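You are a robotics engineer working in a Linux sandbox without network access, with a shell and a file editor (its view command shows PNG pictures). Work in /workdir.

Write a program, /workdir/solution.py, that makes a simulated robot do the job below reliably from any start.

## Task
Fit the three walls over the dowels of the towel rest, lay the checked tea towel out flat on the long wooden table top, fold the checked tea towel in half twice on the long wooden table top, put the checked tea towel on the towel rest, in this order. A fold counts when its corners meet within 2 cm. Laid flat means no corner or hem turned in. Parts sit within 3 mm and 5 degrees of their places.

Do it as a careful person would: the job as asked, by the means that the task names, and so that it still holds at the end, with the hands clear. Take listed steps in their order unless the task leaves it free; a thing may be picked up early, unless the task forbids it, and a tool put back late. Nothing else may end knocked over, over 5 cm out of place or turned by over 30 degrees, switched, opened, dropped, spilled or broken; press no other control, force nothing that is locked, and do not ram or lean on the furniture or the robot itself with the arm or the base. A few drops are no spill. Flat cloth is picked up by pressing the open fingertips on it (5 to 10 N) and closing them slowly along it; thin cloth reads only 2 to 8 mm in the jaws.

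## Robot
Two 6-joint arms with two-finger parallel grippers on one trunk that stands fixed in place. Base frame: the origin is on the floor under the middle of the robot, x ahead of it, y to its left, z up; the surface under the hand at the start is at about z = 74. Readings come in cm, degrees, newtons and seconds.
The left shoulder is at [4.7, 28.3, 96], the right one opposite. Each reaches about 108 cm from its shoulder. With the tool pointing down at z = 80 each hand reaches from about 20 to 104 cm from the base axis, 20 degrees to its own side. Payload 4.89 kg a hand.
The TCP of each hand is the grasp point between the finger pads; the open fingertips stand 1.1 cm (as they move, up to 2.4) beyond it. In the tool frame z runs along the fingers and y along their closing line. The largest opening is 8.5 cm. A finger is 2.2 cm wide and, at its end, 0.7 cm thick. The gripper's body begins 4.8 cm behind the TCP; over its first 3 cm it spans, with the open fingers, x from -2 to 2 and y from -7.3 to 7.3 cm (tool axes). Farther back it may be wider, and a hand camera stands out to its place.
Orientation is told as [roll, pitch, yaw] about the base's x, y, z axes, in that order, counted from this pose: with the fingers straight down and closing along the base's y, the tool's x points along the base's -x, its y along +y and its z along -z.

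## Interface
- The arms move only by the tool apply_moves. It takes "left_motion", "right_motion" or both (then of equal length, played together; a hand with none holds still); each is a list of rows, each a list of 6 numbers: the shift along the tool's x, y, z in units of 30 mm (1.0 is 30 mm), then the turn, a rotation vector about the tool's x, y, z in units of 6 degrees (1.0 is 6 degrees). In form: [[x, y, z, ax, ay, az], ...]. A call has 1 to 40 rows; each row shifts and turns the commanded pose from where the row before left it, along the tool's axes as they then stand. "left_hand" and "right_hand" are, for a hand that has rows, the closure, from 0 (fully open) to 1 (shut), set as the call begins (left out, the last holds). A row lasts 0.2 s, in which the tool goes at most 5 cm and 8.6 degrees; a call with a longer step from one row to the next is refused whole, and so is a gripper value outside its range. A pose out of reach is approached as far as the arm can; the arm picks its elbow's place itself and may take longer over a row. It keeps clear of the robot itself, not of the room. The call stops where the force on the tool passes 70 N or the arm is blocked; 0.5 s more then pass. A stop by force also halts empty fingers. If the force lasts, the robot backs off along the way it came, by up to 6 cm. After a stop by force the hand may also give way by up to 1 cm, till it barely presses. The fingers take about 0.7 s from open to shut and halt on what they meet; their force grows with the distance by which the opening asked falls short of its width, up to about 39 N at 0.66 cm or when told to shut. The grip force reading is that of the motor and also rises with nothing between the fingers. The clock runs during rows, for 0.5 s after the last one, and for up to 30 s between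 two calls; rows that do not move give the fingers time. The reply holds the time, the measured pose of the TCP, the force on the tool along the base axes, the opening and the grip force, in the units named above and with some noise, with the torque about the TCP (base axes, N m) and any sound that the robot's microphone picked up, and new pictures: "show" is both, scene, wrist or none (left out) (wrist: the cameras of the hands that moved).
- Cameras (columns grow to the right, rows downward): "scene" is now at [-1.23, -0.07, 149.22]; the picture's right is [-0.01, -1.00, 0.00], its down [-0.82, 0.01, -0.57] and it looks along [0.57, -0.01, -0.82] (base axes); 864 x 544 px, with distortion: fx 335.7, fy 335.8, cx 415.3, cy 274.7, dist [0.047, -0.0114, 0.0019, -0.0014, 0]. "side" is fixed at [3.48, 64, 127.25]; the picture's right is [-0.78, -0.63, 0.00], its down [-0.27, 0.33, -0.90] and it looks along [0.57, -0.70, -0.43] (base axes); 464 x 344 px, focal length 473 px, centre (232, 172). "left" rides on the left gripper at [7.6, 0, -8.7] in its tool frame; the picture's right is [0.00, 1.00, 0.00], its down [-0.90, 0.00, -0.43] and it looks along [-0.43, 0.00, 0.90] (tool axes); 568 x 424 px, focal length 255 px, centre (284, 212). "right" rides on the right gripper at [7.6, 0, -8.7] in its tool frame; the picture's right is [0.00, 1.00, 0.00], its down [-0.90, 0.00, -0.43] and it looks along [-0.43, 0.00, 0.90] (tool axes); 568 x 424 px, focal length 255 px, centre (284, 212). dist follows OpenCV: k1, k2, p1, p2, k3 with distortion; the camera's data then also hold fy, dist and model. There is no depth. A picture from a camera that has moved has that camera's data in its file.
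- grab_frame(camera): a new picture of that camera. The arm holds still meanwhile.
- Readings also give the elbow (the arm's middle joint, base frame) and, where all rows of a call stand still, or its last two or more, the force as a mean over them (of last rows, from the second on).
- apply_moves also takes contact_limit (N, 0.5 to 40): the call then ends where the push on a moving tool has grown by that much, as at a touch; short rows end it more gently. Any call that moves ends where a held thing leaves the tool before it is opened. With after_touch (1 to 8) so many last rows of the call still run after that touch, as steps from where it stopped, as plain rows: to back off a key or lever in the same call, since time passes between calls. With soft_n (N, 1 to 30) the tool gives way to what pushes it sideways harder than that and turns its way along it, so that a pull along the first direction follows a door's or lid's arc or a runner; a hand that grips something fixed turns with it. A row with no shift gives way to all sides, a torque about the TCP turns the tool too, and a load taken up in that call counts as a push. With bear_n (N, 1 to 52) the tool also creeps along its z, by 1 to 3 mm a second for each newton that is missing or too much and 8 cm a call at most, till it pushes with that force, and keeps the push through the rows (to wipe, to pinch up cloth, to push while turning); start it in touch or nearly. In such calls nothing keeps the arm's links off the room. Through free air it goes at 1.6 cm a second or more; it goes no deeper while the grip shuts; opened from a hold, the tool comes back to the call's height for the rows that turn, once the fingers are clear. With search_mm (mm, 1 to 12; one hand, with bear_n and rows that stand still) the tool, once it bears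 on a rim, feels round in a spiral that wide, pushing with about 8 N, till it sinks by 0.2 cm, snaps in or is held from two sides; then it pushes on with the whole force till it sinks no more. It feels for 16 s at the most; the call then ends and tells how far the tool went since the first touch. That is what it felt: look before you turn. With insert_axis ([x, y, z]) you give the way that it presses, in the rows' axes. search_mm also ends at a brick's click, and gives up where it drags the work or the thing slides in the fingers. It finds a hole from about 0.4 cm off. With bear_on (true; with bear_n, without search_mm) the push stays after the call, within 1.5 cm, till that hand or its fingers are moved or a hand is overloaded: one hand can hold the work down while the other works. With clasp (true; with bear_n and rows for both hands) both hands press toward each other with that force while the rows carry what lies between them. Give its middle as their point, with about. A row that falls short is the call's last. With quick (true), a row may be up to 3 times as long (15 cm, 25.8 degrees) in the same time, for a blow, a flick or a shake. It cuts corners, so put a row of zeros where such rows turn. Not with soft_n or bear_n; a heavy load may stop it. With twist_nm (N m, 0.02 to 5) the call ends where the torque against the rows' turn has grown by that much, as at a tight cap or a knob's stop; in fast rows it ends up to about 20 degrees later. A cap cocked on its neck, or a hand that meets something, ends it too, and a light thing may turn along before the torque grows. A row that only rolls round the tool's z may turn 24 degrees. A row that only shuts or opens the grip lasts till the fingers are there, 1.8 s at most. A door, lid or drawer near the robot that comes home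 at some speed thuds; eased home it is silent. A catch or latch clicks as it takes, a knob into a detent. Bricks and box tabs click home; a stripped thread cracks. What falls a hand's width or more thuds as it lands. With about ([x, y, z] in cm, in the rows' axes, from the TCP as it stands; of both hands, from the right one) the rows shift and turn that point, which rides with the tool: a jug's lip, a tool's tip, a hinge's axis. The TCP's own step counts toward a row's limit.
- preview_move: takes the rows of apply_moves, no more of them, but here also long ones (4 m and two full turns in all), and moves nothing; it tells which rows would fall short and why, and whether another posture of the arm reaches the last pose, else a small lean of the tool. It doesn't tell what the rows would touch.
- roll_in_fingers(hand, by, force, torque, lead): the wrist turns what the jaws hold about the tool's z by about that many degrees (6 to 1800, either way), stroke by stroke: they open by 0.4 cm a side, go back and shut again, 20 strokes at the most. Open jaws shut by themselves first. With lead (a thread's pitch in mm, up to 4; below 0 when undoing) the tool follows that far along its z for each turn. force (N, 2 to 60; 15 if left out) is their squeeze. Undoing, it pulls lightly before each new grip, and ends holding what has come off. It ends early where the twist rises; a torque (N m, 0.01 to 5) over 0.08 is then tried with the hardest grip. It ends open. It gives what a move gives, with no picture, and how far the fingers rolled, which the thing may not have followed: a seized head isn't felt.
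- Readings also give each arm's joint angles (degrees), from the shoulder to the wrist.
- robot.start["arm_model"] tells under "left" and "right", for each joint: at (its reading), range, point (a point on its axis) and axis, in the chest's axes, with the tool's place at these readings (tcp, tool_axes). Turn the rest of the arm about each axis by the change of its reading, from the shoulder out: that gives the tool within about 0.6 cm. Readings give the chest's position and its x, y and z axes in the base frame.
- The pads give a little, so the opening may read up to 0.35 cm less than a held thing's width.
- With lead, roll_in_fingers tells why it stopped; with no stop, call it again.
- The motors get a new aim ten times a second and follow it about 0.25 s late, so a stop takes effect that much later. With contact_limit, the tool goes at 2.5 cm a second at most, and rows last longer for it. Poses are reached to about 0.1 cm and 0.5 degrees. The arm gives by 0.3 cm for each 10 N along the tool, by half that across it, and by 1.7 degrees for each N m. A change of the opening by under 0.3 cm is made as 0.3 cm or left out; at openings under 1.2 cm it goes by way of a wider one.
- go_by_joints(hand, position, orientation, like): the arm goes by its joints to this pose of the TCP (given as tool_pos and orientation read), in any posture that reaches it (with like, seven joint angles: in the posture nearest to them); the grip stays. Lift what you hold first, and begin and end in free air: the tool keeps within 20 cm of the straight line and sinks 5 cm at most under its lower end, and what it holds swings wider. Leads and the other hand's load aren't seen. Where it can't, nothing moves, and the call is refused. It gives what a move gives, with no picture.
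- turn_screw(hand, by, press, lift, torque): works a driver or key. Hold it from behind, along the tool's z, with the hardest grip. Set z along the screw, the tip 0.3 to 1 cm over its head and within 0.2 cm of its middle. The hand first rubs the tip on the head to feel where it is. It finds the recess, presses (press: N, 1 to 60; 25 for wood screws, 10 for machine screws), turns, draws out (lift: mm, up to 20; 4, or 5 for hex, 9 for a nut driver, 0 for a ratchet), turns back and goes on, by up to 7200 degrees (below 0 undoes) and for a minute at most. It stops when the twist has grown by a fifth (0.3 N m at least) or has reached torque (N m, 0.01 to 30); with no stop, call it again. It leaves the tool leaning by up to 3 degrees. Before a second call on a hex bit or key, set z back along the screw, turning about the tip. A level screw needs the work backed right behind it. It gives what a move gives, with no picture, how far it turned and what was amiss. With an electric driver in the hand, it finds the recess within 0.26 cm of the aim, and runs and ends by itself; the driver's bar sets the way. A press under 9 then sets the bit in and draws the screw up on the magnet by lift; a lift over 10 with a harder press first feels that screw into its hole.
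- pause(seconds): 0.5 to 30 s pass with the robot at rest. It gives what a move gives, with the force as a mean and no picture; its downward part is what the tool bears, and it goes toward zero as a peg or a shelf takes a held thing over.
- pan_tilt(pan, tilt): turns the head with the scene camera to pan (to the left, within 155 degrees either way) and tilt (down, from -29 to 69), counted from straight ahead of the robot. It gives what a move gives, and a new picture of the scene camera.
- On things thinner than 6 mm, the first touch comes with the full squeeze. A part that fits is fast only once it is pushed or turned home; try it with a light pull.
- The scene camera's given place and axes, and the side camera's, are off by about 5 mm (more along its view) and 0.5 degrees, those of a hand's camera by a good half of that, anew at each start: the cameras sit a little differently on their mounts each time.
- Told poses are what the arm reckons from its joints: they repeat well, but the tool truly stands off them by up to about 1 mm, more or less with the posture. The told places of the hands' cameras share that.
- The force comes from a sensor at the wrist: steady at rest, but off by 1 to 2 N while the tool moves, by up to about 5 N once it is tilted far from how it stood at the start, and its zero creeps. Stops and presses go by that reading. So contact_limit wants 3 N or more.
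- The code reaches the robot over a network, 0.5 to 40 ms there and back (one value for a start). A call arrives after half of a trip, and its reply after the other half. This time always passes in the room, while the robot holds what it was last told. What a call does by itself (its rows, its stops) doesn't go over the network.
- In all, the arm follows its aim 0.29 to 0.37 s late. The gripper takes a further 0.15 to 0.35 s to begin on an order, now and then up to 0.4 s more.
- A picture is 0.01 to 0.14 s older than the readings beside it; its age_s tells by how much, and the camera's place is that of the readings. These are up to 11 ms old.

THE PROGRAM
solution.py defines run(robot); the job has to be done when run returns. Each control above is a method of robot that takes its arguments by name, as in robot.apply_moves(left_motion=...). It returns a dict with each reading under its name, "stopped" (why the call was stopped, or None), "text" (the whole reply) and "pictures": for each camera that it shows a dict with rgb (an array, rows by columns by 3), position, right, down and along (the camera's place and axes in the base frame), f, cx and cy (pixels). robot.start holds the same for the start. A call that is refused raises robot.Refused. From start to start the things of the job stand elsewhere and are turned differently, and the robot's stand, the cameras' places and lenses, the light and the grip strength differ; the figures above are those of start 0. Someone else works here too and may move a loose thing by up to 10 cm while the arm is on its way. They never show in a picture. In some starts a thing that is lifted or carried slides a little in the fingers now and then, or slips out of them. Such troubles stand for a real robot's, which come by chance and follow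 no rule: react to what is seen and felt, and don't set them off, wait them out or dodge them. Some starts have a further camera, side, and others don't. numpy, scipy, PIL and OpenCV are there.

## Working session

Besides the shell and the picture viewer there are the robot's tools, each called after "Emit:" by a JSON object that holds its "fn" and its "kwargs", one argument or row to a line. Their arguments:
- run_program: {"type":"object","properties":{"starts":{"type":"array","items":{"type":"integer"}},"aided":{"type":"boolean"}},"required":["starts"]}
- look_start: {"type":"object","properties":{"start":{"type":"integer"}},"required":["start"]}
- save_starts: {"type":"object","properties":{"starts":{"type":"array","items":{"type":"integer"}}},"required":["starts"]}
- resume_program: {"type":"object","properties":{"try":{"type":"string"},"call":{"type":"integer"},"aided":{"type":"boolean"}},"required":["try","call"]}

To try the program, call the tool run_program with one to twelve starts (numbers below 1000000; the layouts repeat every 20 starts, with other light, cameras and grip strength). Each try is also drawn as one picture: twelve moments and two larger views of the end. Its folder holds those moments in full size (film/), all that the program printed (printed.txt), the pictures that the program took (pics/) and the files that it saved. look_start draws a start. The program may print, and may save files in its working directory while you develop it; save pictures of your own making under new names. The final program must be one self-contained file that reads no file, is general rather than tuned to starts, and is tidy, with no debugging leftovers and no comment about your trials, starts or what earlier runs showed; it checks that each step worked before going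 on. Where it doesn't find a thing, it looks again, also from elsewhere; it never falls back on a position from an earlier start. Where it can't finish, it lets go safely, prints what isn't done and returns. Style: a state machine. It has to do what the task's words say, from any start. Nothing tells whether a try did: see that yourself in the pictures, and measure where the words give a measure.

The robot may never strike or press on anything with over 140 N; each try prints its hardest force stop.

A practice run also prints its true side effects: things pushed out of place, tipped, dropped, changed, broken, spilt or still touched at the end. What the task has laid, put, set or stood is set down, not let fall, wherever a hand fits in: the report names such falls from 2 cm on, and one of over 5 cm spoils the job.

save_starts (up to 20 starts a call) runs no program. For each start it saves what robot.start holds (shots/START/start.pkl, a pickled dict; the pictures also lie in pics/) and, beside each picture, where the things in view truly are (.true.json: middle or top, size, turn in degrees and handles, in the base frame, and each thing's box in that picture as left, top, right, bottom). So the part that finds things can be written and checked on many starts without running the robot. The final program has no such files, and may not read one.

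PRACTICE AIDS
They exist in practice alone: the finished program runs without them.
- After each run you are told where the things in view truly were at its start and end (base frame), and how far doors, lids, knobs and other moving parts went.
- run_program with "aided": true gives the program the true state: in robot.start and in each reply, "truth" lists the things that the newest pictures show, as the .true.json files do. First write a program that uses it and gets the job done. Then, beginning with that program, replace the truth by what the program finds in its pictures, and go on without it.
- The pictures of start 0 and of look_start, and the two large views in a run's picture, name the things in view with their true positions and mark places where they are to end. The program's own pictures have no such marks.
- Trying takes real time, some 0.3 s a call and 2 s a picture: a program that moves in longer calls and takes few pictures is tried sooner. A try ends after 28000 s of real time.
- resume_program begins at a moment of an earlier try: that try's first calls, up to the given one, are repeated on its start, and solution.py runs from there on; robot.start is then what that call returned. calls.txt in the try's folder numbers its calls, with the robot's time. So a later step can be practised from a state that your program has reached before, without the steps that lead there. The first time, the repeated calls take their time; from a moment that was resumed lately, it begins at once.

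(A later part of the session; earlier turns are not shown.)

View /workdir/v/a.png

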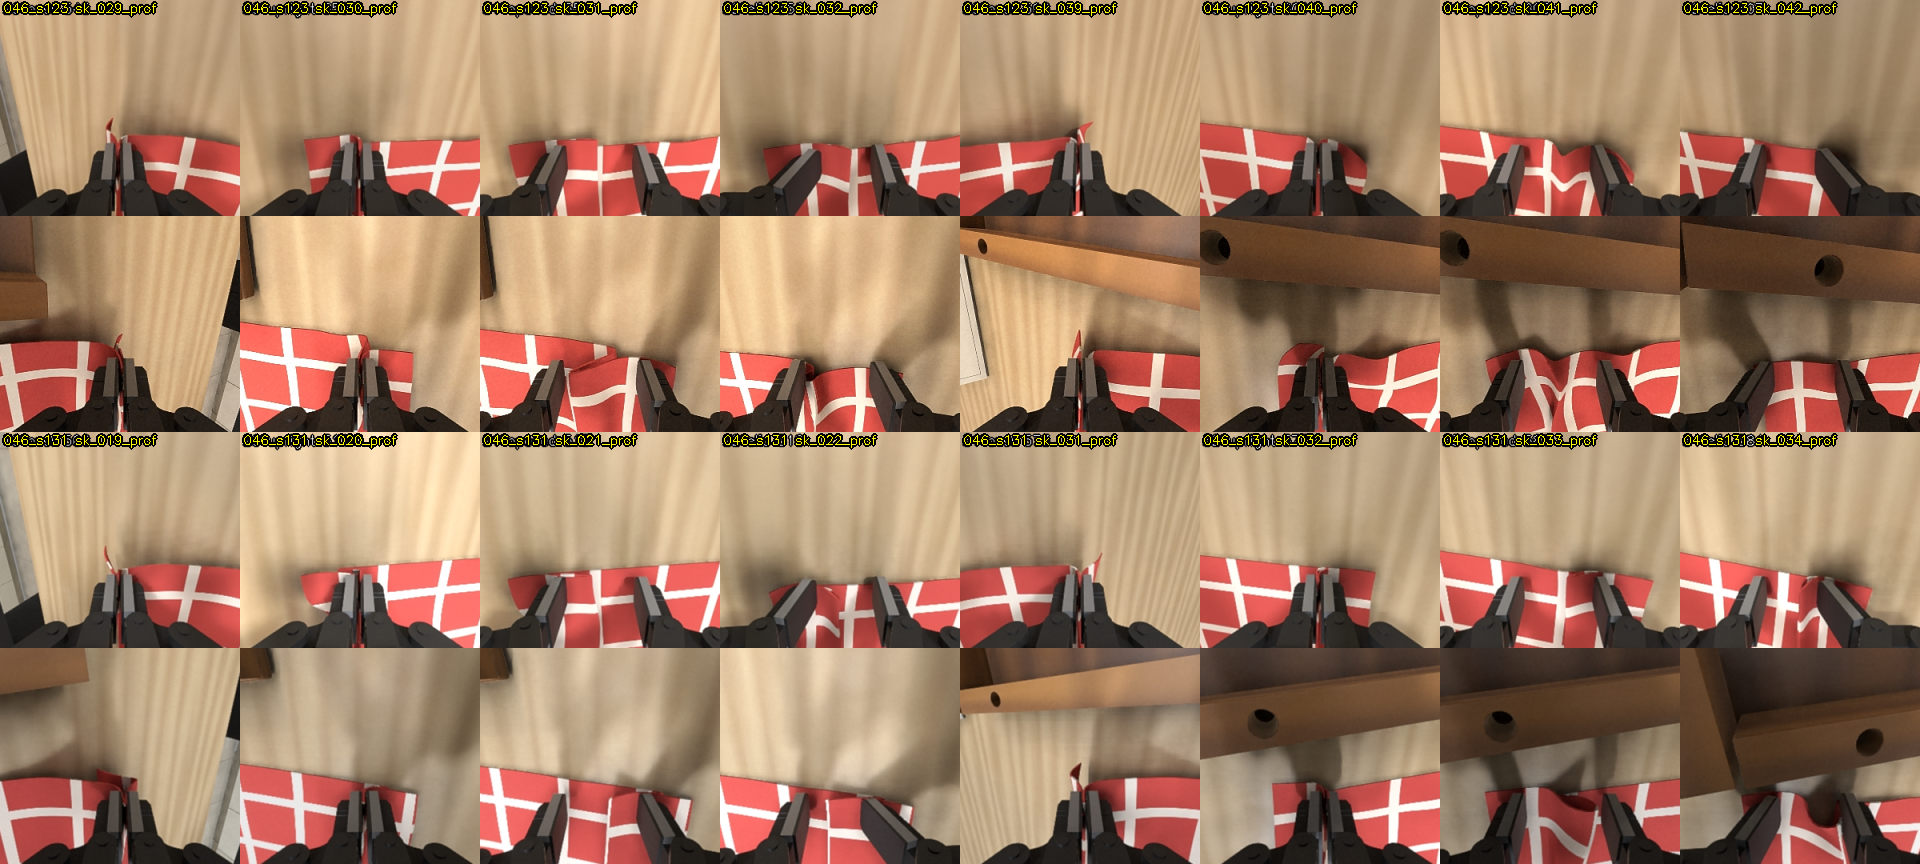

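```bash
cd /workdir && for d in runs/046_*; do echo == $d; grep -E "STATE (lay_again|open_out)|snap settled|sheet|pinched" $d/log.txt | awk '/STATE lay_again/{p=1} /STATE open_out/{p=0} p' | cut -c1-200 | grep -v STATE | sed -e 's/ dent/ d/' ; done | sed -e 's/^\[ *[0-9]*| *//' | head -120
```

```text
== runs/046_start114
354.0]    pinched 4.50 () [('right', 0.0, 19.9), ('left', 0.24, 24.0)]
368.2]    pinched 5.10 () [('right', 0.27, 7.1)]
379.2]    snap settled [[-1.0, -22.1, -3.1], [-2.7, 20.2, -2.5], [-1.4, 22.4, -22.5], [-0.7, -22.2, -22.2]]
404.5] sheet [21.71 44.26] d 2.90 [45.07 18.94 -1.59] area 862.44
423.0]    pinched 4.50 () [('right', 0.0, 20.4), ('left', 0.36, 4.9)]
433.6]    pinched 5.10 () [('right', 0.41, 25.0)]
444.8]    snap settled [[-1.3, -22.2, -3.0], [-3.5, 20.9, -1.4], [-2.7, 20.9, -18.9], [0.9, -23.4, -14.3]]
470.7] sheet [21.97 44.52] d 3.09 [45.24 18.   -1.32] area 900.68
487.3]    pinched 4.50 () [('right', 0.32, 3.5), ('left', 0.27, 4.6)]
497.8]    snap settled [[-0.1, -22.3, -20.5], [0.3, 22.1, -20.6], [0.4, 22.4, -5.3], [0.3, -22.3, -5.4]]
524.9] sheet [25.8  44.73] d 1.96 [58.57 18.4   5.65] area 1109.12
541.3]    pinched 4.50 () [('right', 0.24, 24.8), ('left', 0.2, 8.6)]
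552.2]    snap settled [[-0.3, -22.9, -3.0], [-0.4, 21.1, -5.4], [-1.3, 21.1, -23.8], [0.0, -23.3, -21.5]]
572.2] sheet [24.52 44.34] d 2.30 [49.16 19.11  3.18] area 985.28
589.1]    pinched 4.50 () [('right', 0.27, 4.1), ('left', 0.2, 24.2)]
600.0]    snap settled [[-1.4, -21.9, -3.3], [-1.5, 20.2, -6.4], [0.3, 24.6, -17.6], [-1.8, -19.6, -21.7]]
625.8] sheet [23.38 44.62] d 2.39 [45.56 20.31 -3.01] area 992.44
638.2]    pinched 5.00 [] [('left', 0.2, 24.6)]
665.7] sheet [14.42 48.66] d 6.29 [ 51.64  17.8  -31.18] area 514.88
678.6]    pinched 4.90 ['left'] [('left', 0.24, 24.7)]
706.1]    pinched 4.90 [] [('right', 0.24, 9.9)]
735.5] sheet [19.96 47.68] d 9.15 [44.55 19.38  0.73] area 707.68
848.7]    pinched 4.50 () [('right', 0.27, 8.0), ('left', 0.0, 20.2)]
862.9]    pinched 5.10 () [('left', 0.36, 4.6)]
873.8]    snap settled [[-0.1, -22.0, -3.5], [0.4, 22.4, -3.6], [-0.7, 23.9, -19.6], [-1.2, -20.5, -21.6]]
901.0] sheet [21.61 44.59] d 2.39 [45.53 18.4  -5.59] area 912.36
== runs/046_start119
353.2]    pinched 4.50 () [('right', 0.36, 31.5), ('left', 0.0, 1.0)]
364.3]    pinched 5.10 () [('left', 0.24, 31.5)]
375.5]    snap settled [[-1.4, -24.7, -19.5], [0.5, 19.3, -22.3], [-1.2, 20.1, -3.3], [-0.3, -22.3, -2.2]]
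402.1] sheet [25.81 44.28] d 1.74 [47.17 23.21  1.97] area 1090.20
431.4] sheet [28.31 44.29] d 2.80 [46.55 23.36  4.45] area 1193.44
446.3]    pinched 4.50 () [('right', 0.12, 31.4), ('left', 0.0, 25.8)]
457.1]    pinched 5.10 () [('right', 0.24, 32.0), ('left', 0.24, 31.7)]
468.1]    snap settled [[-0.2, -21.5, -3.4], [3.5, 19.1, -0.1], [-0.5, 23.2, -21.8], [-0.9, -21.2, -21.5]]
495.7] sheet [28.43 44.43] d 3.56 [59.85 26.53 -7.13] area 1171.04
513.2]    pinched 4.50 () [('right', 0.2, 5.5), ('left', 0.2, 4.4)]
524.5]    snap settled [[0.8, -21.8, -24.1], [1.4, 21.6, -22.3], [-0.3, 22.5, -3.2], [-3.7, -19.1, -2.0]]
551.3] sheet [28.03 44.09] d 2.31 [48.83 23.91 -1.42] area 1148.72
582.4] sheet [28.8  44.39] d 2.44 [48.68 24.42 -0.28] area 1193.32
612.0] sheet [28.89 44.44] d 3.06 [48.61 23.92  0.  ] area 1225.52
629.1]    pinched 4.50 () [('right', 0.28, 5.3), ('left', 0.08, 31.4)]
644.3]    pinched 5.10 () [('left', 0.24, 31.9)]
655.3]    snap settled [[0.3, -21.9, -3.4], [4.1, 21.2, -1.1], [-0.6, 23.3, -20.6], [-0.4, -20.8, -22.3]]
683.1] sheet [23.67 44.58] d 1.47 [60.34 25.25 -1.47] area 1026.12
700.9]    pinched 4.50 () [('right', 0.16, 32.0), ('left', 0.2, 9.4)]
715.9]    pinched 5.10 () [('right', 0.24, 31.7)]
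727.2]    snap settled [[0.4, -22.8, -22.2], [1.3, 20.9, -22.5], [-0.1, 22.3, -3.2], [-1.0, -22.2, -1.7]]
754.8] sheet [27.19 44.24] d 2.79 [48.01 23.93 -2.29] area 1124.88
784.0] sheet [28.78 44.46] d 2.35 [47.63 23.94 -3.32] area 1226.40
814.6] sheet [29.26 44.4 ] d 0.76 [48.01 24.22 -2.42] area 1278.92
831.9]    pinched 4.40 () [('right', 0.28, 7.4), ('left', 0.28, 4.9)]
851.9] sheet [29.62 22.14] d 0.62 [53.8  14.68 -0.45] area 641.92
865.3]    pinched 4.50 () [('right', 0.36, 31.8)]
== runs/046_start123
513.6]    pinched 4.50 () [('right', 0.16, 42.5), ('left', 0.29, 8.7)]
529.3]    pinched 5.10 () [('right', 0.29, 11.0)]
540.3]    snap settled [[2.7, -23.2, -20.0], [0.9, 20.3, -22.1], [-1.0, 22.3, -3.5], [-2.6, -22.0, -2.6]]
566.1] sheet [24.44 43.63] d 1.42 [46.43 16.97  0.  ] area 1036.76
579.5]    pinched 4.50 () [('right', 0.26, 42.7), ('left', 0.19, 29.9)]
590.4]    snap settled [[-0.4, -22.5, -2.6], [2.5, 21.3, -3.2], [1.7, 21.7, -23.4], [-1.2, -22.6, -21.9]]
617.4] sheet [29.15 44.35] d 1.10 [56.61 16.42 -1.64] area 1266.00
652.3] sheet [29.37 44.35] d 0.77 [56.97 16.64 -1.69] area 1282.04
668.8]    pinched 4.40 () [('right', 0.29, 4.5), ('left', 0.29, 6.5)]
688.3] sheet [29.9  22.02] d 0.80 [53.93  6.22  0.  ] area 648.08
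701.4]    pinched 4.50 () [('right', 0.32, 42.5)]
745.9] sheet [15.02 22.11] d 0.69 [50.96  7.72  4.86] area 321.12
763.8]    pinched 4.50 () [('right', 0.51, 6.4)]
802.7] sheet [15.35 22.56] d 0.81 [ 59.51 -25.05   0.  ] area 330.64
== runs/046_start125
360.6]    pinched 4.50 () [('right', 0.0, 28.9), ('left', 0.1, 35.7)]
378.9]    pinched 5.10 () [('right', 0.24, 35.9), ('left', 0.28, 6.5)]
390.5]    snap settled [[-0.1, -22.2, -3.5], [-0.1, 21.3, -3.2], [1.3, 22.5, -22.5], [-0.5, -22.1, -22.5]]
417.2] sheet [23.39 44.45] d 1.39 [46.83 14.53 -3.49] area 1011.56
434.4]    pinched 4.50 () [('right', 0.1, 35.8), ('left', 0.21, 6.3)]
449.8]    pinched 5.10 () [('right', 0.24, 33.6)]
461.3]    snap settled [[1.3, -22.2, -22.8], [0.8, 21.0, -21.9], [0.8, 22.5, -3.0], [0.3, -22.0, -4.3]]
488.2] sheet [29.3  44.11] d 2.19 [55.31 15.73 -1.08] area 1256.40
505.6]    pinched 4.50 () [('right', 0.17, 36.0), ('left', 0.28, 5.6)]
516.9]    snap settled [[0.8, -22.0, -3.4], [-0.1, 21.0, -3.5], [1.1, 22.4, -22.6], [0.0, -21.9, -22.4]]
543.9] sheet [27.07 43.84] d 1.95 [49.1  14.96  0.  ] area 1137.92
561.1]    pinched 4.50 () [('right', 0.24, 15.6), ('left', 0.28, 6.2)]
572.6]    snap settled [[1.7, -21.0, -22.1], [0.8, 21.2, -21.6], [1.1, 22.4, -3.4], [0.7, -21.8, -3.8]]
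600.3] sheet [22.83 44.44] d 1.80 [58.37 15.46  0.  ] area 999.04
617.9]    pinched 4.50 () [('right', 0.21, 7.6), ('left', 0.07, 0.1)]
628.9]    pinched 5.10 () [('left', 0.24, 35.5)]
640.3]    snap settled [[0.5, -21.5, -3.0], [0.5, 21.2, -3.0], [-0.4, 23.2, -22.0], [0.8, -21.1, -22.5]]
666.8] sheet [26.56 44.35] d 1.71 [48.52 16.56  3.95] area 1134.80
683.2]    pinched 5.00 [] [('left', 0.32, 6.6)]
708.7] sheet [13.86 47.62] d 8.07 [ 47.39  15.44 -15.75] area 421.16
719.3]    pinched 4.90 ['left'] [('left', 0.21, 35.5)]
748.5]    pinched 4.90 ['right'] [('right', 0.28, 16.8)]
779.2] sheet [21.4 48.4] d 10.68 [46.17 15.19 -2.3 ] area 720.24
== runs/046_start128
786.7]    pinched 4.50 () [('right', 0.29, 4.8), ('left', 0.23, 19.5)]
798.1]    snap settled [[1.6, -19.8, -22.5], [0.9, 23.8, -19.7], [-0.9, 13.2, -5.3], [-0.7, -20.5, -3.7]]
818.5] sheet [24.39 42.85] d 3.89 [55.23 15.12  3.67] area 953.96
835.9]    pinched 4.50 () [('right', 0.21, 20.0), ('left', 0.31, 2.4)]
846.9]    snap settled [[1.4, -22.3, -2.2], [3.0, 20.1, -2.3], [3.7, 22.4, -22.1], [0.3, -20.7, -23.4]]
876.1] sheet [29.18 44.21] d 0.73 [61.36 13.   -0.65] area 1268.88
== runs/046_start131
490.1]    pinched 4.50 () [('right', 0.28, 5.2), ('left', 0.24, 40.8)]
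501.2]    snap settled [[-0.1, -23.3, -20.4], [1.1, 21.2, -22.7], [-1.0, 22.6, -3.6], [0.1, -21.7, -5.3]]
528.2] sheet [21.41 44.58] d 1.36 [44.96 21.29 -1.97] area 914.44
545.6]    pinched 4.50 () [('right', 0.16, 40.4), ('left', 0.24, 40.7)]
556.3]    pinched 5.10 () [('right', 0.28, 41.2)]
567.2]    snap settled [[0.8, -22.5, -3.1], [1.5, 21.9, -3.6], [0.3, 20.8, -22.3], [2.2, -23.0, -19.3]]
593.8] sheet [25.14 44.33] d 1.59 [58.16 23.18 -3.58] area 1066.96
611.4]    pinched 4.50 () [('right', 0.28, 15.8), ('left', 0.2, 41.1)]
622.5]    snap settled [[-0.4, -22.6, -22.4], [0.7, 21.2, -22.2], [-0.4, 22.4, -2.9], [0.0, -22.1, -3.7]]
648.5] sheet [29.15 44.32] d 0.90 [48.66 21.85 -1.9 ] area 1269.28
677.6] sheet [29.36 44.44] d 0.62 [48.27 21.98 -1.63] area 1285.28
694.8]    pinched 4.40 () [('right', 0.28, 17.2), ('left', 0.28, 7.8)]
714.7] sheet [29.75 22.02] d 0.63 [51.83 12.32  0.  ] area 645.72
731.6]    pinched 4.50 () [('right', 0.44, 9.1)]
757.1] sheet [12.12 16.41] d 3.24 [58.03 26.22  0.  ] area 158.08
770.7]    pinched 5.00 [] [('left', 0.32, 13.2)]
793.0] sheet [16.37 14.55] d 4.60 [36.44  1.6  31.22] area 183.52
806.3]    pinched 4.90 [] [('left', 0.44, 41.1)]
```

```bash
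cd /workdir && grep -A12 "STATE put_on_rest" runs/046_start123/log.txt | cut -c1-260; grep -B6 "STATE put_on_rest" runs/046_start123/log.txt | grep seen| cut -c1-260;  grep -A12 "STATE put_on_rest" runs/046_start128/log.txt | cut -c1-260; grep -B6 "STATE put_on_rest" runs/046_start128/log.txt | grep seen | cut -c1-260; ls runs/046_start123/pics | tail -14 | tr '\n' ' '; echo; ls runs/046_start128/pics | grep png | sed -n 40,75p | tr '\n' ' '; ls runs/046_start128 | tr '\n' ' '
```

```text
[3098|745.9] STATE put_on_rest
[3180|763.8]    pinched 4.50 () [('right', 0.51, 6.4)]
[3237|769.3]    tent [[56.1, 12.7, 74.4], [55.1, 12.7, 76.0], [55.3, 13.1, 74.3], [56.0, 12.3, 74.3]] 0.17 89.70 gaps [1.9, 1.1, 0.4, 1.8, 0.9, 2.0]
[3261|772.0]    squeezed 0.45 42.60
[3351|783.1]    over [[76.9, -16.6, 82.4], [79.1, -17.9, 83.7], [75.7, -16.6, 82.4], [76.6, -16.9, 82.4]] 0.08 97.20 gaps [2.9, 0.9, 0.4, 3.9, 1.2, 3.0]
[3419|794.5] STATE survey
[3429|802.7]    seen [[66.6, -14.2, 75.7], [65.2, -14.8, 77.5], [65.9, -13.8, 75.6], [66.6, -14.4, 75.6]] 0.27 77.50 gaps [2.4, 0.9, 0.2, 2.3, 0.8, 2.4]
[3429|802.7] sheet [15.35 22.56] dent 0.81 [ 59.51 -25.05   0.  ] area 330.64
[3429|802.7] STATE check_put
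[3429|802.7] STATE check_walls
[3433|804.6] inspect [ 60.69 -26.09 -96.  ] [0, 2, 3, 1, 4, 5] {0, 1, 2} [0.09 0.09 0.03 0.02 0.07 0.11]
[3433|804.6] STATE clear_hands
[3098|745.9]    seen [[57.5, 19.5, 74.5], [56.6, 19.0, 76.0], [56.7, 19.5, 74.4], [57.6, 19.0, 74.4]] 0.27 76.00 gaps [1.8, 1.0, 0.5, 1.7, 0.8, 1.9]
[1437|450.2] STATE put_on_rest
[1492|462.6]    pinched 4.50 () [('right', 0.21, 20.0)]
[1535|468.2]    tent [[58.2, 8.4, 74.2], [57.2, 8.8, 74.1], [57.3, 7.3, 75.0], [58.5, 8.4, 74.6]] 0.17 88.30 gaps [1.1, 1.7, 0.5, 1.8, 1.6, 1.4]
[1555|470.9]    squeezed 0.31 19.90
[1653|482.0]    over [[82.7, -19.9, 81.3], [81.5, -19.6, 81.8], [85.5, -22.7, 84.1], [83.0, -20.4, 81.0]] 0.10 96.70 gaps [1.3, 4.6, 0.7, 5.6, 4.8, 1.9]
[1756|493.4] STATE survey
[1772|502.0]    seen [[71.5, -17.7, 75.4], [70.5, -17.4, 75.3], [69.9, -19.8, 76.9], [71.9, -18.1, 75.8]] 0.27 79.80 gaps [1.0, 2.8, 0.7, 2.9, 3.0, 1.6]
[1772|502.0] sheet [16.04 22.02] dent 1.61 [ 64.11 -28.16   0.  ] area 324.80
[1772|502.0] STATE check_put
[1772|502.0] STATE undo_folds
[1837|518.9]    pinched 5.00 [] [('left', 0.29, 19.6)]
[1968|539.3] STATE survey
[1980|547.1]    seen [[56.9, 11.2, 74.5], [53.7, 12.7, 74.3], [46.7, -10.8, 75.0], [51.3, -6.4, 76.2]] 0.26 79.40 gaps [3.5, 6.5, 18.5, 24.5, 24.3, 19.3]
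[1437|450.2]    seen [[60.3, 15.2, 74.2], [59.2, 15.1, 74.1], [60.0, 15.5, 74.9], [60.6, 15.4, 74.6]] 0.26 76.20 gaps [1.1, 0.7, 0.5, 1.2, 0.8, 1.5]
444_right.json 444_right.png 447_left.json 447_left.png 449_right.json 449_right.png 459_left.json 459_left.png 466_right.json 466_right.png 473_right.json 473_right.png 476_right.json 476_right.png 
147_left.png 150_left.png 163_right.png 165_right.png 183_left.png 185_left.png 186_right.png 199_scene.png 206_left.png 208_left.png 209_right.png 215_left.png 216_right.png 224_left.png 226_left.png 227_right.png 236_scene.png 242_left.png 244_right.png 253_left.png 260_scene.png 268_right.png 272_left.png 274_right.png 282_left.png 290_right.png 298_right.png 301_left.png 316_left.png 318_left.png 330_right.png 333_right.png 349_left.png 351_left.png 365_left.png 367_left.png calls.txt film film.png log.txt pics printed.txt sk_001_survey.png sk_002_close.png sk_003_survey.png sk_004_close.png sk_005_tail.png sk_006_close.png sk_007_survey.png sk_008_close.png sk_009_close.png sk_010_snap2.png sk_011_survey.png sk_012_close.png sk_013_close.png sk_014_close.png sk_015_close.png sk_016_survey.png sk_017_unmoved.png sk_018_unmoved.png sk_019_survey.png sk_020_unmoved.png sk_021_survey.png sk_022_unmoved.png sk_023_survey.png sk_024_close.png sk_025_survey.png sk_026_close.png sk_027_tail.png sk_028_close.png sk_029_survey.png sk_030_close.png sk_031_survey.png sk_032_close.png sk_033_tail.png sk_034_close.png sk_035_survey.png sk_036_close.png sk_037_close.png sk_038_snap2.png sk_039_survey.png sk_040_close.png sk_041_close.png sk_042_close.png sk_043_close.png sk_044_snap2.png sk_045_prof.png sk_046_survey.png sk_047_close.png sk_048_close.png sk_049_close.png sk_050_close.png sk_051_snap2.png sk_052_prof.png sk_053_prof.png sk_054_prof.png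 sk_055_prof.png sk_056_survey.png sk_057_close.png sk_058_close.png sk_059_close.png sk_060_close.png solution.py trace.txt 
```

```bash
cd /workdir && awk '$1>745 && $1<803' runs/046_start123/trace.txt | cut -c1-230; echo; awk '$1>714 && $1<737' runs/046_start131/trace.txt | cut -c1-260
```

```text
745.9 apply_moves [13] {'left_hand': 0.0} l [ 52.12   6.14 117.27   0.4    0.2    0.1 ] F[-0.1 -0.1  0.3] w8.51 g0  
750.4 apply_moves [19, 19] {'right_hand': 0.0} l [ 42.81  25.08  83.72 -85.66 -44.96  -3.49] F[ 1.  -1.6 -0.7] w8.51 g0 r [45.41 -2.61 86.92 93.8  -0.21  0.19] F[-0.2  0.6  0.5] w8.51 g0  
752.3 apply_moves [6] {'right_hand': 0.47058823529411764} r [45.36 -2.64 77.69 94.8   0.1   0.01] F[0.2 0.  0.5] w4.51 g0  
754.3 apply_moves [7] {'bear_n': 7.0} r [45.35 -2.64 76.79 94.8   0.11 -0.09] F[0.2 0.7 0.7] w4.51 g0  
755.7 apply_moves [4] {'bear_n': 7.0} r [45.38 -2.62 76.44 94.8   0.23 -0.38] F[0.2 0.1 6.9] w4.54 g0  
757.2 apply_moves [1] {'bear_n': 7.0, 'right_hand': 0.7352941176470589} r [45.42 -2.6  76.67 94.7   0.54 -0.46] F[1.3 1.1 7.4] w2.18 g2  
762.8 apply_moves [1] {'bear_n': 7.0, 'right_hand': 1.0} r [45.37 -2.61 76.7  94.7   0.4   0.03] F[-1.5 -0.4  7.9] w0.51 g8  
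763.8 apply_moves [2] {'right_hand': 1.0} r [45.38 -2.61 78.42 94.7   0.29  0.12] F[0.  0.1 0.5] w0.51 g6  
766.5 apply_moves [10] {} r [ 44.29   3.58  89.74  94.31 -44.84  -3.77] F[-0.5  0.6 -1.4] w0.51 g6  
769.3 apply_moves [11] {'left_hand': 0.23529411764705888} l [ 43.52  13.78  78.22 -85.74 -44.88  -3.26] F[ 0.6 -1.5 -0.3] w6.53 g0  
770.8 apply_moves [1] {'left_hand': 0.7058823529411764} l [ 43.52  13.79  78.22 -85.64 -44.88  -3.34] F[ 0.3 -1.5 -0.5] w2.53 g0  
772.0 apply_moves [1] {'left_hand': 1.0} l [ 43.53  13.79  78.24 -85.78 -44.89  -3.15] F[ 0.5 -1.5  0.1] w0.45 g43  
774.5 apply_moves [9, 9] {} l [ 43.63  12.7   89.09 -85.6    0.12  -0.19] F[-0.3 -1.  -0.7] w0.38 g43 r [44.85 -2.7  89.88 94.4  -0.11  0.09] F[-0.3  1.1  0.9] w0.51 g7  
777.2 apply_moves [10, 10] {} l [ 55.55  13.73  96.35 -85.1   -0.1   -0.01] F[-0.4 -0.5 -0.6] w0.38 g42 r [56.84 -1.71 96.41 94.8  -0.12  0.19] F[-1.   0.9  0. ] w0.51 g7  
781.9 apply_moves [20, 20] {} l [ 75.84 -21.85  96.26 -96.27  -9.15 -13.  ] F[-0.1 -3.2  0.1] w0.38 g43 r [ 74.89 -37.53  96.34  84.     0.2   -0.02] F[-0.3  2.4  1.1] w0.51 g7  
783.1 apply_moves [3, 3] {} l [ 75.89 -21.76  96.22 -96.17  -9.13 -13.01] F[ 0.1 -3.  -0.2] w0.38 g43 r [ 74.89 -37.48  96.38  84.1    0.19  -0.12] F[-0.3  2.8  1.2] w0.51 g6  
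788.0 apply_moves [17, 17] {} l [ 58.65 -20.23  78.71 -95.72  -2.09 -21.9 ] F[-0.3 -2.   2.4] w0.45 g43 r [ 56.99 -35.72  78.75  84.22  -2.33 -21.98] F[-0.7 -0.4  0.7] w0.48 g7  
790.1 apply_moves [7, 7] {} l [ 54.57 -19.83  78.71 -96.2   -2.39 -21.97] F[ 0.8 -1.3  1.2] w0.45 g42 r [ 52.99 -35.22  78.73  83.72  -2.52 -21.96] F[ 0.2 -0.8  1.3] w0.48 g7  
792.4 apply_moves [1, 1] {'left_hand': 0.5882352941176471, 'right_hand': 0.5882352941176471} l [ 54.57 -19.83  78.76 -96.2   -2.39 -21.97] F[ 0.  -1.6 -0.1] w3.52 g0 r [ 53.   -35.22  78.73  83.72  -2.52 -21.96] F[ 0.1 -0.4  1. ] 
794.5 apply_moves [7, 7] {} l [ 53.99 -19.77  92.43 -96.4    0.09  -0.11] F[-0.5 -0.2  0.1] w3.52 g0 r [ 52.37 -35.21  92.46  83.6    0.1   -0.01] F[ 0.3 -0.3  1.1] w3.49 g0  
799.1 apply_moves [20] {'left_hand': 0.0} l [ 41.76  50.   108.35   0.    -0.1    0.2 ] F[ 0.2 -0.6  0.2] w8.51 g0  
802.7 apply_moves [15] {'right_hand': 0.0} r [ 59.95 -26.05 117.33   0.1    0.2   -0.1 ] F[-0.9  0.3  0. ] w8.51 g0  

714.7 apply_moves [10] {'left_hand': 0.0} l [ 51.72  11.94 117.37  -0.2   -0.3    0.  ] F[-0.6 -0.1 -0.4] w8.52 g0  
719.3 apply_moves [19, 19] {'right_hand': 0.0} l [ 51.89  29.77  84.43 -89.94 -41.7    0.04] F[-0.7 -1.6 -0.3] w8.52 g0 r [51.94  2.08 86.34 89.8   0.    0.3 ] F[-0.3  0.1  0.4] w8.52 g0  
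721.2 apply_moves [6] {'right_hand': 0.47058823529411764} r [51.9   2.14 77.17 89.8  -0.1  -0.1 ] F[-0.3  0.1  0.4] w4.52 g0  
723.2 apply_moves [7] {'bear_n': 7.0} r [51.9   2.15 76.38 89.9  -0.   -0.1 ] F[-1.1 -1.5  5.9] w4.56 g1  
724.9 apply_moves [1] {'bear_n': 7.0, 'right_hand': 0.7352941176470589} r [51.92  2.21 76.6  89.9  -0.1  -0.3 ] F[0.5 0.9 7.6] w2.28 g1  
730.6 apply_moves [1] {'bear_n': 7.0, 'right_hand': 1.0} r [51.91  2.22 76.62 89.9  -0.3  -0.3 ] F[-1.9 -1.4  7.5] w0.44 g9  
731.6 apply_moves [2] {'right_hand': 1.0} r [51.86  2.16 78.34 89.9  -0.4  -0.3 ] F[-0.3 -0.4 -0.3] w0.44 g9  
734.3 apply_moves [10] {} r [ 51.87   7.04  89.65  90.22 -41.9   -0.  ] F[1.5 0.6 1.2] w0.44 g10  
735.5 apply_moves [10] {'left_hand': 0.3647058823529411} l [ 51.85  28.7   84.06 -89.84 -41.7   -0.04] F[-0.7 -2.  -0.6] w5.44 g0 stopped in row 4 (right hand): the force on the tool passed its limit at 70 N (the readings are from after the stop); the commande
736.4 apply_moves [1] {'left_hand': 0.3529411764705882} l [ 51.83  28.7   84.06 -89.94 -41.7    0.04] F[-0.4 -2.1 -0.4] w5.44 g0  
```

```bash
cd /workdir && awk '$1>733 && $1<757' runs/046_start131/trace.txt | cut -c1-460; grep -n -B3 -A3 "force on the tool" runs/046_start114/trace.txt | cut -c1-420; grep -n "735\.\|734\." runs/046_start131/calls.txt | cut -c1-300; ls runs/046_start131/film runs/046_start123/film
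```

```text
734.3 apply_moves [10] {} r [ 51.87   7.04  89.65  90.22 -41.9   -0.  ] F[1.5 0.6 1.2] w0.44 g10  
735.5 apply_moves [10] {'left_hand': 0.3647058823529411} l [ 51.85  28.7   84.06 -89.84 -41.7   -0.04] F[-0.7 -2.  -0.6] w5.44 g0 stopped in row 4 (right hand): the force on the tool passed its limit at 70 N (the readings are from after the stop); the commanded pose is now the measured one 
736.4 apply_moves [1] {'left_hand': 0.3529411764705882} l [ 51.83  28.7   84.06 -89.94 -41.7    0.04] F[-0.4 -2.1 -0.4] w5.44 g0  
740.8 apply_moves [19] {} l [ 42.    49.99 108.44   0.1   -0.2   -0.2 ] F[ 0.2 -0.3  0.1] w5.44 g0  
747.1 apply_moves [28] {} r [54.75 22.08 79.36 90.4   0.   -0.1 ] F[ 0.  -0.4  1. ] w0.32 g41  
748.6 apply_moves [1] {'right_hand': 0.3529411764705882} r [54.74 22.07 79.36 90.4   0.   -0.1 ] F[ 0.  -0.2  0.1] w5.48 g0  
750.6 apply_moves [7] {} r [54.74 22.12 92.83 90.4   0.   -0.1 ] F[-0.3 -0.5 -0.2] w5.52 g0  
754.5 apply_moves [16, 16] {'left_hand': 0.0, 'right_hand': 0.0} l [ 42.    49.96 108.44  -0.     0.3    0.4 ] F[0.5 0.  0. ] w8.52 g0 r [ 41.88 -32.04 108.35  -0.3    0.1   -0.  ] F[-0.1 -0.2 -0.3] w8.52 g0  
34-84.2 apply_moves [1] {} r [ 50.   -21.63  81.5  -81.2    0.31  -0.05] F[ 0.5  0.7 -0.7] w1.60 g25  
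35-85.0 apply_moves [1] {} r [ 50.04 -21.48  81.6  -80.6   -0.2   -0.03] F[ 0.5  0.1 -0.9] w1.60 g25  
36-85.8 apply_moves [1] {} r [ 49.92 -21.6   81.56 -81.2   -0.1   -0.02] F[ 0.2  0.3 -0.5] w1.60 g24  
37:87.9 apply_moves [6] {'contact_limit': 8} r [ 49.96 -21.58  78.97 -80.8    0.1    0.02] F[0.2 0.1 0.1] w1.60 g24 stopped in row 6 (right hand): the force on the tool changed by as much as was asked; the commanded pose now lies on the row's line, as far along as the tool got 
38:      ["stopped in row 6 (right hand): the force on the tool changed by as much as was asked; the commanded pose now lies on the row's line, as far along as the tool got"]
39-89.8 apply_moves [6] {'bear_n': 20} r [ 49.97 -21.58  78.96 -80.8    0.1    0.02] F[-4.1 -1.5 19.1] w1.60 g25  
40-91.8 apply_moves [1] {'right_hand': 0.7294117647058824} r [ 49.96 -21.57  78.97 -80.8    0.1    0.02] F[0.4 0.  0.6] w2.31 g0  
41-93.2 apply_moves [4] {} r [ 49.94 -21.61  86.33 -80.8    0.11  -0.08] F[ 0.   0.4 -1.4] w2.31 g0  
--
54-118.7 apply_moves [1] {} r [ 64.64 -37.49  81.57   9.4   -0.26  -0.25] F[ 0.2  0.5 -1. ] w1.60 g25  
55-119.6 apply_moves [1] {} r [ 64.54 -37.46  81.51   9.4    0.26   0.25] F[ 1.1  0.3 -0.6] w1.60 g25  
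56-120.4 apply_moves [1] {} r [ 64.66 -37.46  81.48   8.9   -0.27  -0.24] F[0.2 0.9 0.1] w1.60 g25  
57:122.6 apply_moves [6] {'contact_limit': 8} r [ 64.62 -37.45  78.9    8.9    0.23  -0.17] F[-0.1  1.1 -0.4] w1.60 g24 stopped in row 6 (right hand): the force on the tool changed by as much as was asked; the commanded pose now lies on the row's line, as far along as the tool got 
58:      ["stopped in row 6 (right hand): the force on the tool changed by as much as was asked; the commanded pose now lies on the row's line, as far along as the tool got"]
59-124.4 apply_moves [6] {'bear_n': 20} r [ 64.63 -37.44  78.88   8.9    0.15  -0.28] F[-5.8  1.5 19.1] w1.60 g24  
60-126.5 apply_moves [1] {'right_hand': 0.7294117647058824} r [ 64.62 -37.44  78.89   8.9    0.24  -0.27] F[-0.1  1.1 -0.4] w2.31 g0  
61-127.9 apply_moves [4] {} r [ 64.6  -37.45  86.04   8.9    0.27   0.24] F[ 0.1  0.4 -0.6] w2.31 g0  
--
74-151.7 apply_moves [14] {} r [ 60.41 -11.17  83.3    9.    -0.06   0.4 ] F[ 0.1  0.8 -0.4] w1.60 g25  
75-153.0 apply_moves [3] {} r [60.07 -8.14 81.58  8.8  -0.04 -0.41] F[ 0.7  0.4 -0.2] w1.60 g24  
76-153.8 apply_moves [1] {} r [60.04 -8.26 81.55  8.8   0.08  0.11] F[ 0.5  1.  -0.7] w1.60 g25  
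77:156.0 apply_moves [6] {'contact_limit': 8} r [60.03 -8.27 78.91  8.8   0.08  0.11] F[ 0.5  1.1 -0.1] w1.60 g25 stopped in row 6 (right hand): the force on the tool changed by as much as was asked; the commanded pose now lies on the row's line, as far along as the tool got 
78:      ["stopped in row 6 (right hand): the force on the tool changed by as much as was asked; the commanded pose now lies on the row's line, as far along as the tool got"]
79-157.8 apply_moves [6] {'bear_n': 20} r [60.03 -8.26 78.9   8.8  -0.    0.  ] F[-4.9 -1.8 18.7] w1.60 g25  
80-159.9 apply_moves [1] {'right_hand': 0.7294117647058824} r [60.03 -8.26 78.91  8.8   0.1   0.02] F[0.6 1.  0. ] w2.31 g0  
81-161.3 apply_moves [4] {} r [60.05 -8.25 85.98  8.8   0.1   0.02] F[ 0.3  0.3 -0.6] w2.31 g0  
--
142-304.9 apply_moves [1] {'bear_n': 7.0, 'right_hand': 1.0} r [ 54.94   9.95  76.51 167.8    0.02   0.1 ] F[-0.3  1.3  6.4] w1.21 g25  
143-305.9 apply_moves [2] {'right_hand': 1.0} r [ 54.88   9.84  78.17 167.9   -0.12  -0.08] F[0.2 1.  0.3] w1.21 g24  
144-309.8 apply_moves [16, 16] {} l [ 49.35  37.22 109.99  45.1   -0.28  -0.  ] F[ 0.6 -0.4 -2. ] w0.24 g24 r [ 49.32   1.46 110.02 135.     0.28  -0.14] F[ 0.2  0.9 -0.1] w1.24 g24  
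145:311.3 apply_moves [10, 10] {'contact_limit': 3} l [ 49.38  38.54 109.95  45.1   -0.28  -0.  ] F[-0.1  0.4 -2.1] w0.24 g25 r [ 49.31   0.18 110.04 135.     0.21  -0.21] F[ 0.8  0.1 -0.2] w1.24 g24 stopped in row 5 (left hand): the force on the tool changed by as much as was asked; the commanded pose now lies on the row's line, as far along as the tool got 
146:      ["stopped in row 5 (left hand): the force on the tool changed by as much as was asked; the commanded pose now lies on the row's line, as far along as the tool got"]
147-314.2 apply_moves [7, 7] {'quick': True} l [ 49.32  38.48 110.07  45.1   -0.28  -0.  ] F[ 0.6  0.8 -1.6] w0.24 g24 r [ 49.21   0.12 110.08 135.     0.35  -0.21] F[ 0.4 -0.2  0.1] w1.24 g25  
148-317.9 apply_moves [11, 11] {} l [ 29.49  38.35 108.02  45.1    0.21   0.21] F[-0.4 -0.2 -0.8] w0.24 g24 r [ 29.52   0.39 107.99 135.    -0.07   0.21] F[-0.1  0.8 -0.6] w1.24 g25  
149-319.1 apply_moves [3, 3] {} l [ 29.48  38.35 108.02  45.1    0.21   0.21] F[-0.4  0.  -0.9] w0.24 g25 r [ 29.51   0.39 107.99 135.    -0.07   0.21] F[ 0.   0.7 -0.4] w1.24 g25  
--
166-367.2 apply_moves [1] {'bear_n': 7.0, 'right_hand': 1.0} r [45.75 -1.02 76.5  92.6  -0.19 -0.21] F[-0.8 -0.9  6.9] w0.27 g7  
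167-368.2 apply_moves [2] {'right_hand': 1.0} r [45.73 -1.05 78.26 92.6  -0.19 -0.21] F[-0.2  0.8 -0.3] w0.27 g7  
168-371.0 apply_moves [11, 11] {} l [ 49.34  38.21 105.57 -90.     0.    -0.1 ] F[ 0.4  0.  -1.5] w0.24 g25 r [ 49.43   0.34 105.52  89.8   -0.1    0.2 ] F[ 0.3  0.1 -0.8] w0.27 g7  
169:372.9 apply_moves [6, 6] {'contact_limit': 3} l [ 49.42  40.2  105.54 -90.     0.    -0.1 ] F[-0.7 -0.9 -1.2] w0.24 g24 r [ 49.42  -1.62 105.57  89.8    0.     0.1 ] F[-0.1  1.7  0.3] w0.27 g7 stopped in row 6 (right hand): the force on the tool changed by as much as was asked; the commanded pose now lies on the row's line, as far along as the tool got 
170:      ["stopped in row 6 (right hand): the force on the tool changed by as much as was asked; the commanded pose now lies on the row's line, as far along as the tool got"]
171-374.9 apply_moves [7, 7] {'quick': True} l [ 49.32  40.13 105.61 -90.     0.1   -0.3 ] F[ 0.8 -2.7 -1.3] w0.24 g25 r [ 49.47  -1.68 105.57  89.8    0.     0.2 ] F[0.8 1.8 0. ] w0.27 g8  
172-378.0 apply_moves [12, 12] {} l [ 71.48  40.16 103.42 -90.1    0.     0.3 ] F[ 0.4  0.6 -0.8] w0.24 g25 r [ 71.34  -1.41 103.59  89.8   -0.2   -0.1 ] F[-0.6  0.8  0. ] w0.27 g7  
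173-379.2 apply_moves [3, 3] {} l [ 71.47  40.15 103.44 -90.    -0.     0.3 ] F[ 0.5  0.6 -0.8] w0.24 g25 r [ 71.31  -1.4  103.6   89.8   -0.1   -0.2 ] F[ 0.   0.7 -0.4] w0.27 g7  
--
195-432.6 apply_moves [1] {'bear_n': 7.0, 'right_hand': 1.0} r [39.06 -1.22 76.68 89.6  -0.1   0.1 ] F[-0.6 -0.8  8.4] w0.41 g25  
196-433.6 apply_moves [2] {'right_hand': 1.0} r [38.98 -1.33 78.36 89.6  -0.2   0.1 ] F[-0.2  0.2 -0.5] w0.41 g25  
197-436.6 apply_moves [12, 12] {} l [ 49.34  38.81 105.58 -89.9    0.    -0.1 ] F[ 0.2  0.  -1.6] w0.36 g5 r [ 49.36  -0.24 105.66  90.1   -0.1   -0.  ] F[ 0.1  0.8 -0.2] w0.41 g25  
198:438.5 apply_moves [5, 5] {'contact_limit': 3} l [ 49.34  40.53 105.59 -89.8   -0.1   -0.1 ] F[ 0.3 -1.2 -1.3] w0.36 g5 r [ 49.36  -1.97 105.58  90.1   -0.     0.  ] F[ 0.5  2.4 -0.4] w0.41 g25 stopped in row 5 (right hand): the force on the tool changed by as much as was asked; the commanded pose now lies on the row's line, as far along as the tool got 
199:      ["stopped in row 5 (right hand): the force on the tool changed by as much as was asked; the commanded pose now lies on the row's line, as far along as the tool got"]
200-440.5 apply_moves [7, 7] {'quick': True} l [ 49.35  40.47 105.65 -89.8    0.    -0.1 ] F[-0.1 -1.2 -1.7] w0.36 g5 r [ 49.37  -2.01 105.67  89.9    0.3   -0.3 ] F[ 0.4  2.3 -0.3] w0.41 g25  
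201-443.5 apply_moves [12, 12] {} l [ 71.32  40.32 103.47 -90.4    0.     0.2 ] F[-0.7  0.4 -0.4] w0.36 g5 r [ 71.31  -1.65 103.47  89.9   -0.4    0.2 ] F[0.2 0.5 0.6] w0.41 g25  
202-444.8 apply_moves [3, 3] {} l [ 71.32  40.32 103.44 -90.4    0.     0.1 ] F[-0.9  0.3 -0.3] w0.36 g5 r [ 71.3   -1.65 103.47  89.9   -0.4    0.2 ] F[0.3 0.3 0.1] w0.41 g24  
--
255-588.1 apply_moves [1, 1] {'bear_n': 7.0, 'right_hand': 1.0, 'left_hand': 1.0} l [ 41.81  38.81  76.64 -80.3   -0.15  -0.33] F[ 0.  -1.1  6.2] w0.20 g25 r [41.99 -2.5  76.54 92.5   0.01 -0.2 ] F[-1.4 -0.5  8.3] w0.32 g4  
256-589.1 apply_moves [2, 2] {'right_hand': 1.0, 'left_hand': 1.0} l [ 41.8   38.76  78.42 -80.2   -0.08  -0.12] F[ 0.8 -0.8 -1. ] w0.20 g24 r [41.95 -2.52 78.32 92.5  -0.09 -0.2 ] F[ 0.9  0.8 -1.3] w0.27 g4  
257-591.9 apply_moves [11, 11] {} l [ 49.46  38.83 105.55 -89.9    0.1    0.4 ] F[-0.1  0.4 -1.4] w0.20 g24 r [ 49.47  -0.25 105.54  90.2   -0.     0.2 ] F[ 0.7  1.  -0.8] w0.27 g4  
258:593.7 apply_moves [5, 5] {'contact_limit': 3} l [ 49.46  40.43 105.59 -89.9   -0.     0.4 ] F[ 0.3 -0.6 -0.5] w0.20 g25 r [ 49.5   -1.86 105.5   90.2    0.2    0.2 ] F[ 0.5  2.7 -0.5] w0.27 g4 stopped in row 5 (left hand): the force on the tool changed by as much as was asked; the commanded pose now lies on the row's line, as far along as the tool got 
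259:      ["stopped in row 5 (left hand): the force on the tool changed by as much as was asked; the commanded pose now lies on the row's line, as far along as the tool got"]
260-595.7 apply_moves [7, 7] {'quick': True} l [ 49.42  40.4  105.58 -89.8    0.1    0.1 ] F[ 0.7 -2.1 -1.4] w0.20 g25 r [ 49.48  -1.89 105.54  90.1    0.1    0.2 ] F[ 1.3  3.1 -0.1] w0.27 g4  
261-598.8 apply_moves [12, 12] {} l [ 71.44  40.24 103.56 -89.9   -0.     0.2 ] F[-0.4  0.  -1.2] w0.20 g24 r [ 71.39  -1.67 103.62  90.1   -0.     0.2 ] F[ 0.1  0.9 -0.8] w0.27 g5  
262-600.0 apply_moves [3, 3] {} l [ 71.42  40.25 103.56 -89.9   -0.     0.2 ] F[-0.4  0.  -1.1] w0.20 g24 r [ 71.39  -1.67 103.63  90.1   -0.     0.1 ] F[ 0.3  1.1 -0.6] w0.27 g4  
--
302-705.1 apply_moves [1] {'bear_n': 7.0, 'right_hand': 1.0} r [45.32  5.53 76.74 89.2   0.49 -0.51] F[ 1.1  0.1 12. ] w0.68 g20  
303-706.1 apply_moves [2] {'right_hand': 1.0} r [45.21  5.45 78.21 89.1   0.2  -0.  ] F[ 0.2  0.5 -0.4] w0.24 g10  
304-708.9 apply_moves [11, 11] {} l [ 52.13  39.32 104.41 -89.9   -0.2    0.1 ] F[ 0.3  0.3 -1.2] w0.24 g24 r [ 52.17   1.29 104.41  89.7   -0.1    0.  ] F[-0.3  0.9 -0.8] w0.24 g10  
305:712.5 apply_moves [16, 16] {'contact_limit': 3} l [ 52.18  45.15 104.39 -89.9   -0.1    0.1 ] F[ 0.1 -1.6 -0.9] w0.24 g25 r [ 52.15  -4.63 104.46  89.7   -0.     0.  ] F[0.2 2.2 0.2] w0.24 g10 stopped in row 15 (left hand): the force on the tool changed by as much as was asked; the commanded pose now lies on the row's line, as far along as the tool got 
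306:      ["stopped in row 15 (left hand): the force on the tool changed by as much as was asked; the commanded pose now lies on the row's line, as far along as the tool got"]
307-714.6 apply_moves [7, 7] {'quick': True} l [ 52.1   45.09 104.44 -90.     0.1   -0.3 ] F[-0.4 -1.1 -1.7] w0.24 g25 r [ 52.13  -4.6  104.48  89.7   -0.    -0.1 ] F[ 1.   2.6 -0.2] w0.24 g10  
308-717.0 apply_moves [9, 9] {} l [ 67.46  44.39 103.37 -90.     0.1    0.1 ] F[-0.3 -0.7 -1.2] w0.24 g25 r [ 67.47  -3.67 103.27  90.2   -0.1   -0.  ] F[-0.2  1.  -0.8] w0.24 g9  
309-718.2 apply_moves [3, 3] {} l [ 67.44  44.39 103.38 -90.     0.1    0.1 ] F[-0.5 -0.5 -1.4] w0.24 g24 r [ 67.44  -3.66 103.27  90.2   -0.     0.  ] F[-0.4  0.9 -0.3] w0.24 g10  
--
327-769.1 apply_moves [1] {'bear_n': 7.0, 'right_hand': 1.0} r [ 54.53   8.32  76.51 165.9    0.05  -0.22] F[-1.   1.6  6.7] w0.32 g4  
328-770.1 apply_moves [2] {'right_hand': 1.0} r [ 54.4    8.24  78.16 165.9   -0.05  -0.19] F[-1.3  2.7 -0.1] w0.27 g4  
329-773.8 apply_moves [15, 15] {} l [ 49.24  38.31 110.07  44.9    0.21  -0.21] F[ 0.3 -0.2 -1.9] w0.24 g12 r [ 49.61   0.12 110.11 135.1   -0.28   0.14] F[ 0.3  1.  -0.9] w0.27 g4  
330:775.0 apply_moves [7, 7] {'contact_limit': 3} l [ 49.3   38.85 110.03  45.     0.07  -0.21] F[ 0.2 -2.1 -1.6] w0.27 g12 r [ 49.56  -0.42 110.15 135.1   -0.14   0.14] F[ 0.8  2.5 -0.4] w0.27 g4 stopped in row 4 (right hand): the force on the tool changed by as much as was asked; the commanded pose now lies on the row's line, as far along as the tool got 
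331:      ["stopped in row 4 (right hand): the force on the tool changed by as much as was asked; the commanded pose now lies on the row's line, as far along as the tool got"]
332-777.0 apply_moves [7, 7] {'quick': True} l [ 49.29  38.82 110.01  45.     0.14  -0.14] F[ 0.7 -0.7 -1.7] w0.27 g12 r [ 49.63  -0.48 110.   135.1   -0.21   0.21] F[ 0.5  3.2 -0.1] w0.27 g5  
333-780.0 apply_moves [11, 11] {} l [ 29.39  38.88 108.04  44.9    0.07   0.07] F[-0.4 -0.3 -1. ] w0.24 g12 r [ 29.38  -0.14 108.08 135.1    0.21  -0.07] F[0.3 1.4 0.2] w0.27 g4  
334-781.3 apply_moves [3, 3] {} l [ 29.41  38.89 108.04  44.9    0.07   0.07] F[-0.4 -0.3 -0.9] w0.24 g11 r [ 29.39  -0.14 108.07 135.1    0.28   0.  ] F[ 0.5  1.6 -0.1] w0.27 g4  
--
345-814.9 apply_moves [16, 16] {'left_hand': 0.0, 'right_hand': 0.0} l [ 43.66  39.75  88.35 -42.3   -0.07   0.07] F[ 0.2  0.2 -1.3] w8.52 g0 r [43.96 -4.36 88.4  47.5   0.07  0.07] F[0.4 0.1 0.3] w8.52 g0  
346-817.1 apply_moves [8, 8] {'left_hand': 0.9411764705882353, 'right_hand': 0.9411764705882353} l [ 46.54  38.7   77.31 -42.3    0.37  -0.34] F[-0.5  0.3 -1.3] w0.48 g0 r [45.61 -1.96 77.28 47.5  -0.21 -0.08] F[0.3 0.7 0.9] w0.48 g0  
347-819.2 apply_moves [7, 7] {'bear_n': 4.0} l [ 46.6   38.74  76.53 -42.4    0.3   -0.41] F[-14.7  -2.3  54.3] w0.48 g1 r [45.6  -1.96 76.83 47.5  -0.21 -0.08] F[0.4 0.3 0.8] w0.48 g0  
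348:821.1 apply_moves [4] {'bear_n': 4.0} r [45.59 -1.98 76.55 47.5  -0.21 -0.08] F[0.5 0.7 1.5] w0.48 g0 stopped in row 4 (left hand): the force on the tool passed its limit at 70 N (the readings are from after the stop); the commanded pose is now the measured one 
349:      ['stops so far: 1, the hardest at 70 N', 'stopped in row 4 (left hand): the force on the tool passed its limit at 70 N (the readings are from after the stop); the commanded pose is now the measured one']
350-822.5 apply_moves [4, 4] {'bear_n': 4.0} l [ 46.57  38.73  76.55 -42.3    0.37  -0.34] F[-0.7  0.2  3.8] w0.48 g0 r [45.59 -1.97 76.53 47.5  -0.21 -0.08] F[0.  0.8 3.2] w0.48 g0  
351-      ['stops so far: 1, the hardest at 70 N']
352-823.9 apply_moves [4, 4] {'bear_n': 4.0} l [ 45.1   39.32  76.57 -42.4    0.09  -0.49] F[ 1.7 -3.2  5. ] w0.48 g0 r [44.24 -2.72 76.53 47.5   0.08 -0.21] F[2.1 3.5 5. ] w0.48 g0  
--
383-      ['stops so far: 1, the hardest at 70 N']
384-865.7 apply_moves [11, 11] {} l [ 49.52  38.85 105.64 -89.9   -0.1    0.1 ] F[ 0.3  0.4 -1.5] w0.36 g4 r [ 49.37  -0.26 105.58  90.1    0.1   -0.3 ] F[ 0.4  0.2 -1. ] w0.27 g7  
385-      ['stops so far: 1, the hardest at 70 N']
386:867.6 apply_moves [5, 5] {'contact_limit': 3} l [ 49.54  40.62 105.59 -89.9   -0.2    0.2 ] F[-0.1 -2.2 -2. ] w0.36 g4 r [ 49.32  -2.02 105.64  90.1    0.2   -0.3 ] F[0.1 2.9 0.3] w0.27 g8 stopped in row 5 (right hand): the force on the tool changed by as much as was asked; the commanded pose now lies on the row's line, as far along as the tool got 
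387:      ['stops so far: 1, the hardest at 70 N', "stopped in row 5 (right hand): the force on the tool changed by as much as was asked; the commanded pose now lies on the row's line, as far along as the tool got"]
388-869.6 apply_moves [7, 7] {'quick': True} l [ 49.56  40.51 105.65 -90.    -0.     0.4 ] F[ 0.5 -1.9 -2.5] w0.36 g5 r [ 49.49  -2.06 105.61  90.    -0.    -0.1 ] F[1.5 3.1 0.1] w0.27 g7  
389-      ['stops so far: 1, the hardest at 70 N']
390-872.6 apply_moves [12, 12] {} l [ 71.34  40.49 103.67 -90.    -0.     0.1 ] F[-0.3 -0.6 -0.8] w0.36 g4 r [ 71.26  -1.8  103.62  90.    -0.    -0.1 ] F[-0.5  1.2 -0.1] w0.27 g7  
423:423 734.3 s apply_moves
424:424 735.5 s apply_moves
runs/046_start123/film:
00_0s.png
01_37s.png
02_74s.png
03_112s.png
04_160s.png
05_214s.png
06_327s.png
07_454s.png
08_570s.png
09_656s.png
10_721s.png
11_807s.png

runs/046_start131/film:
00_0s.png
01_36s.png
02_85s.png
03_127s.png
04_201s.png
05_281s.png
06_427s.png
07_556s.png
08_656s.png
09_741s.png
10_843s.png
11_958s.png
```

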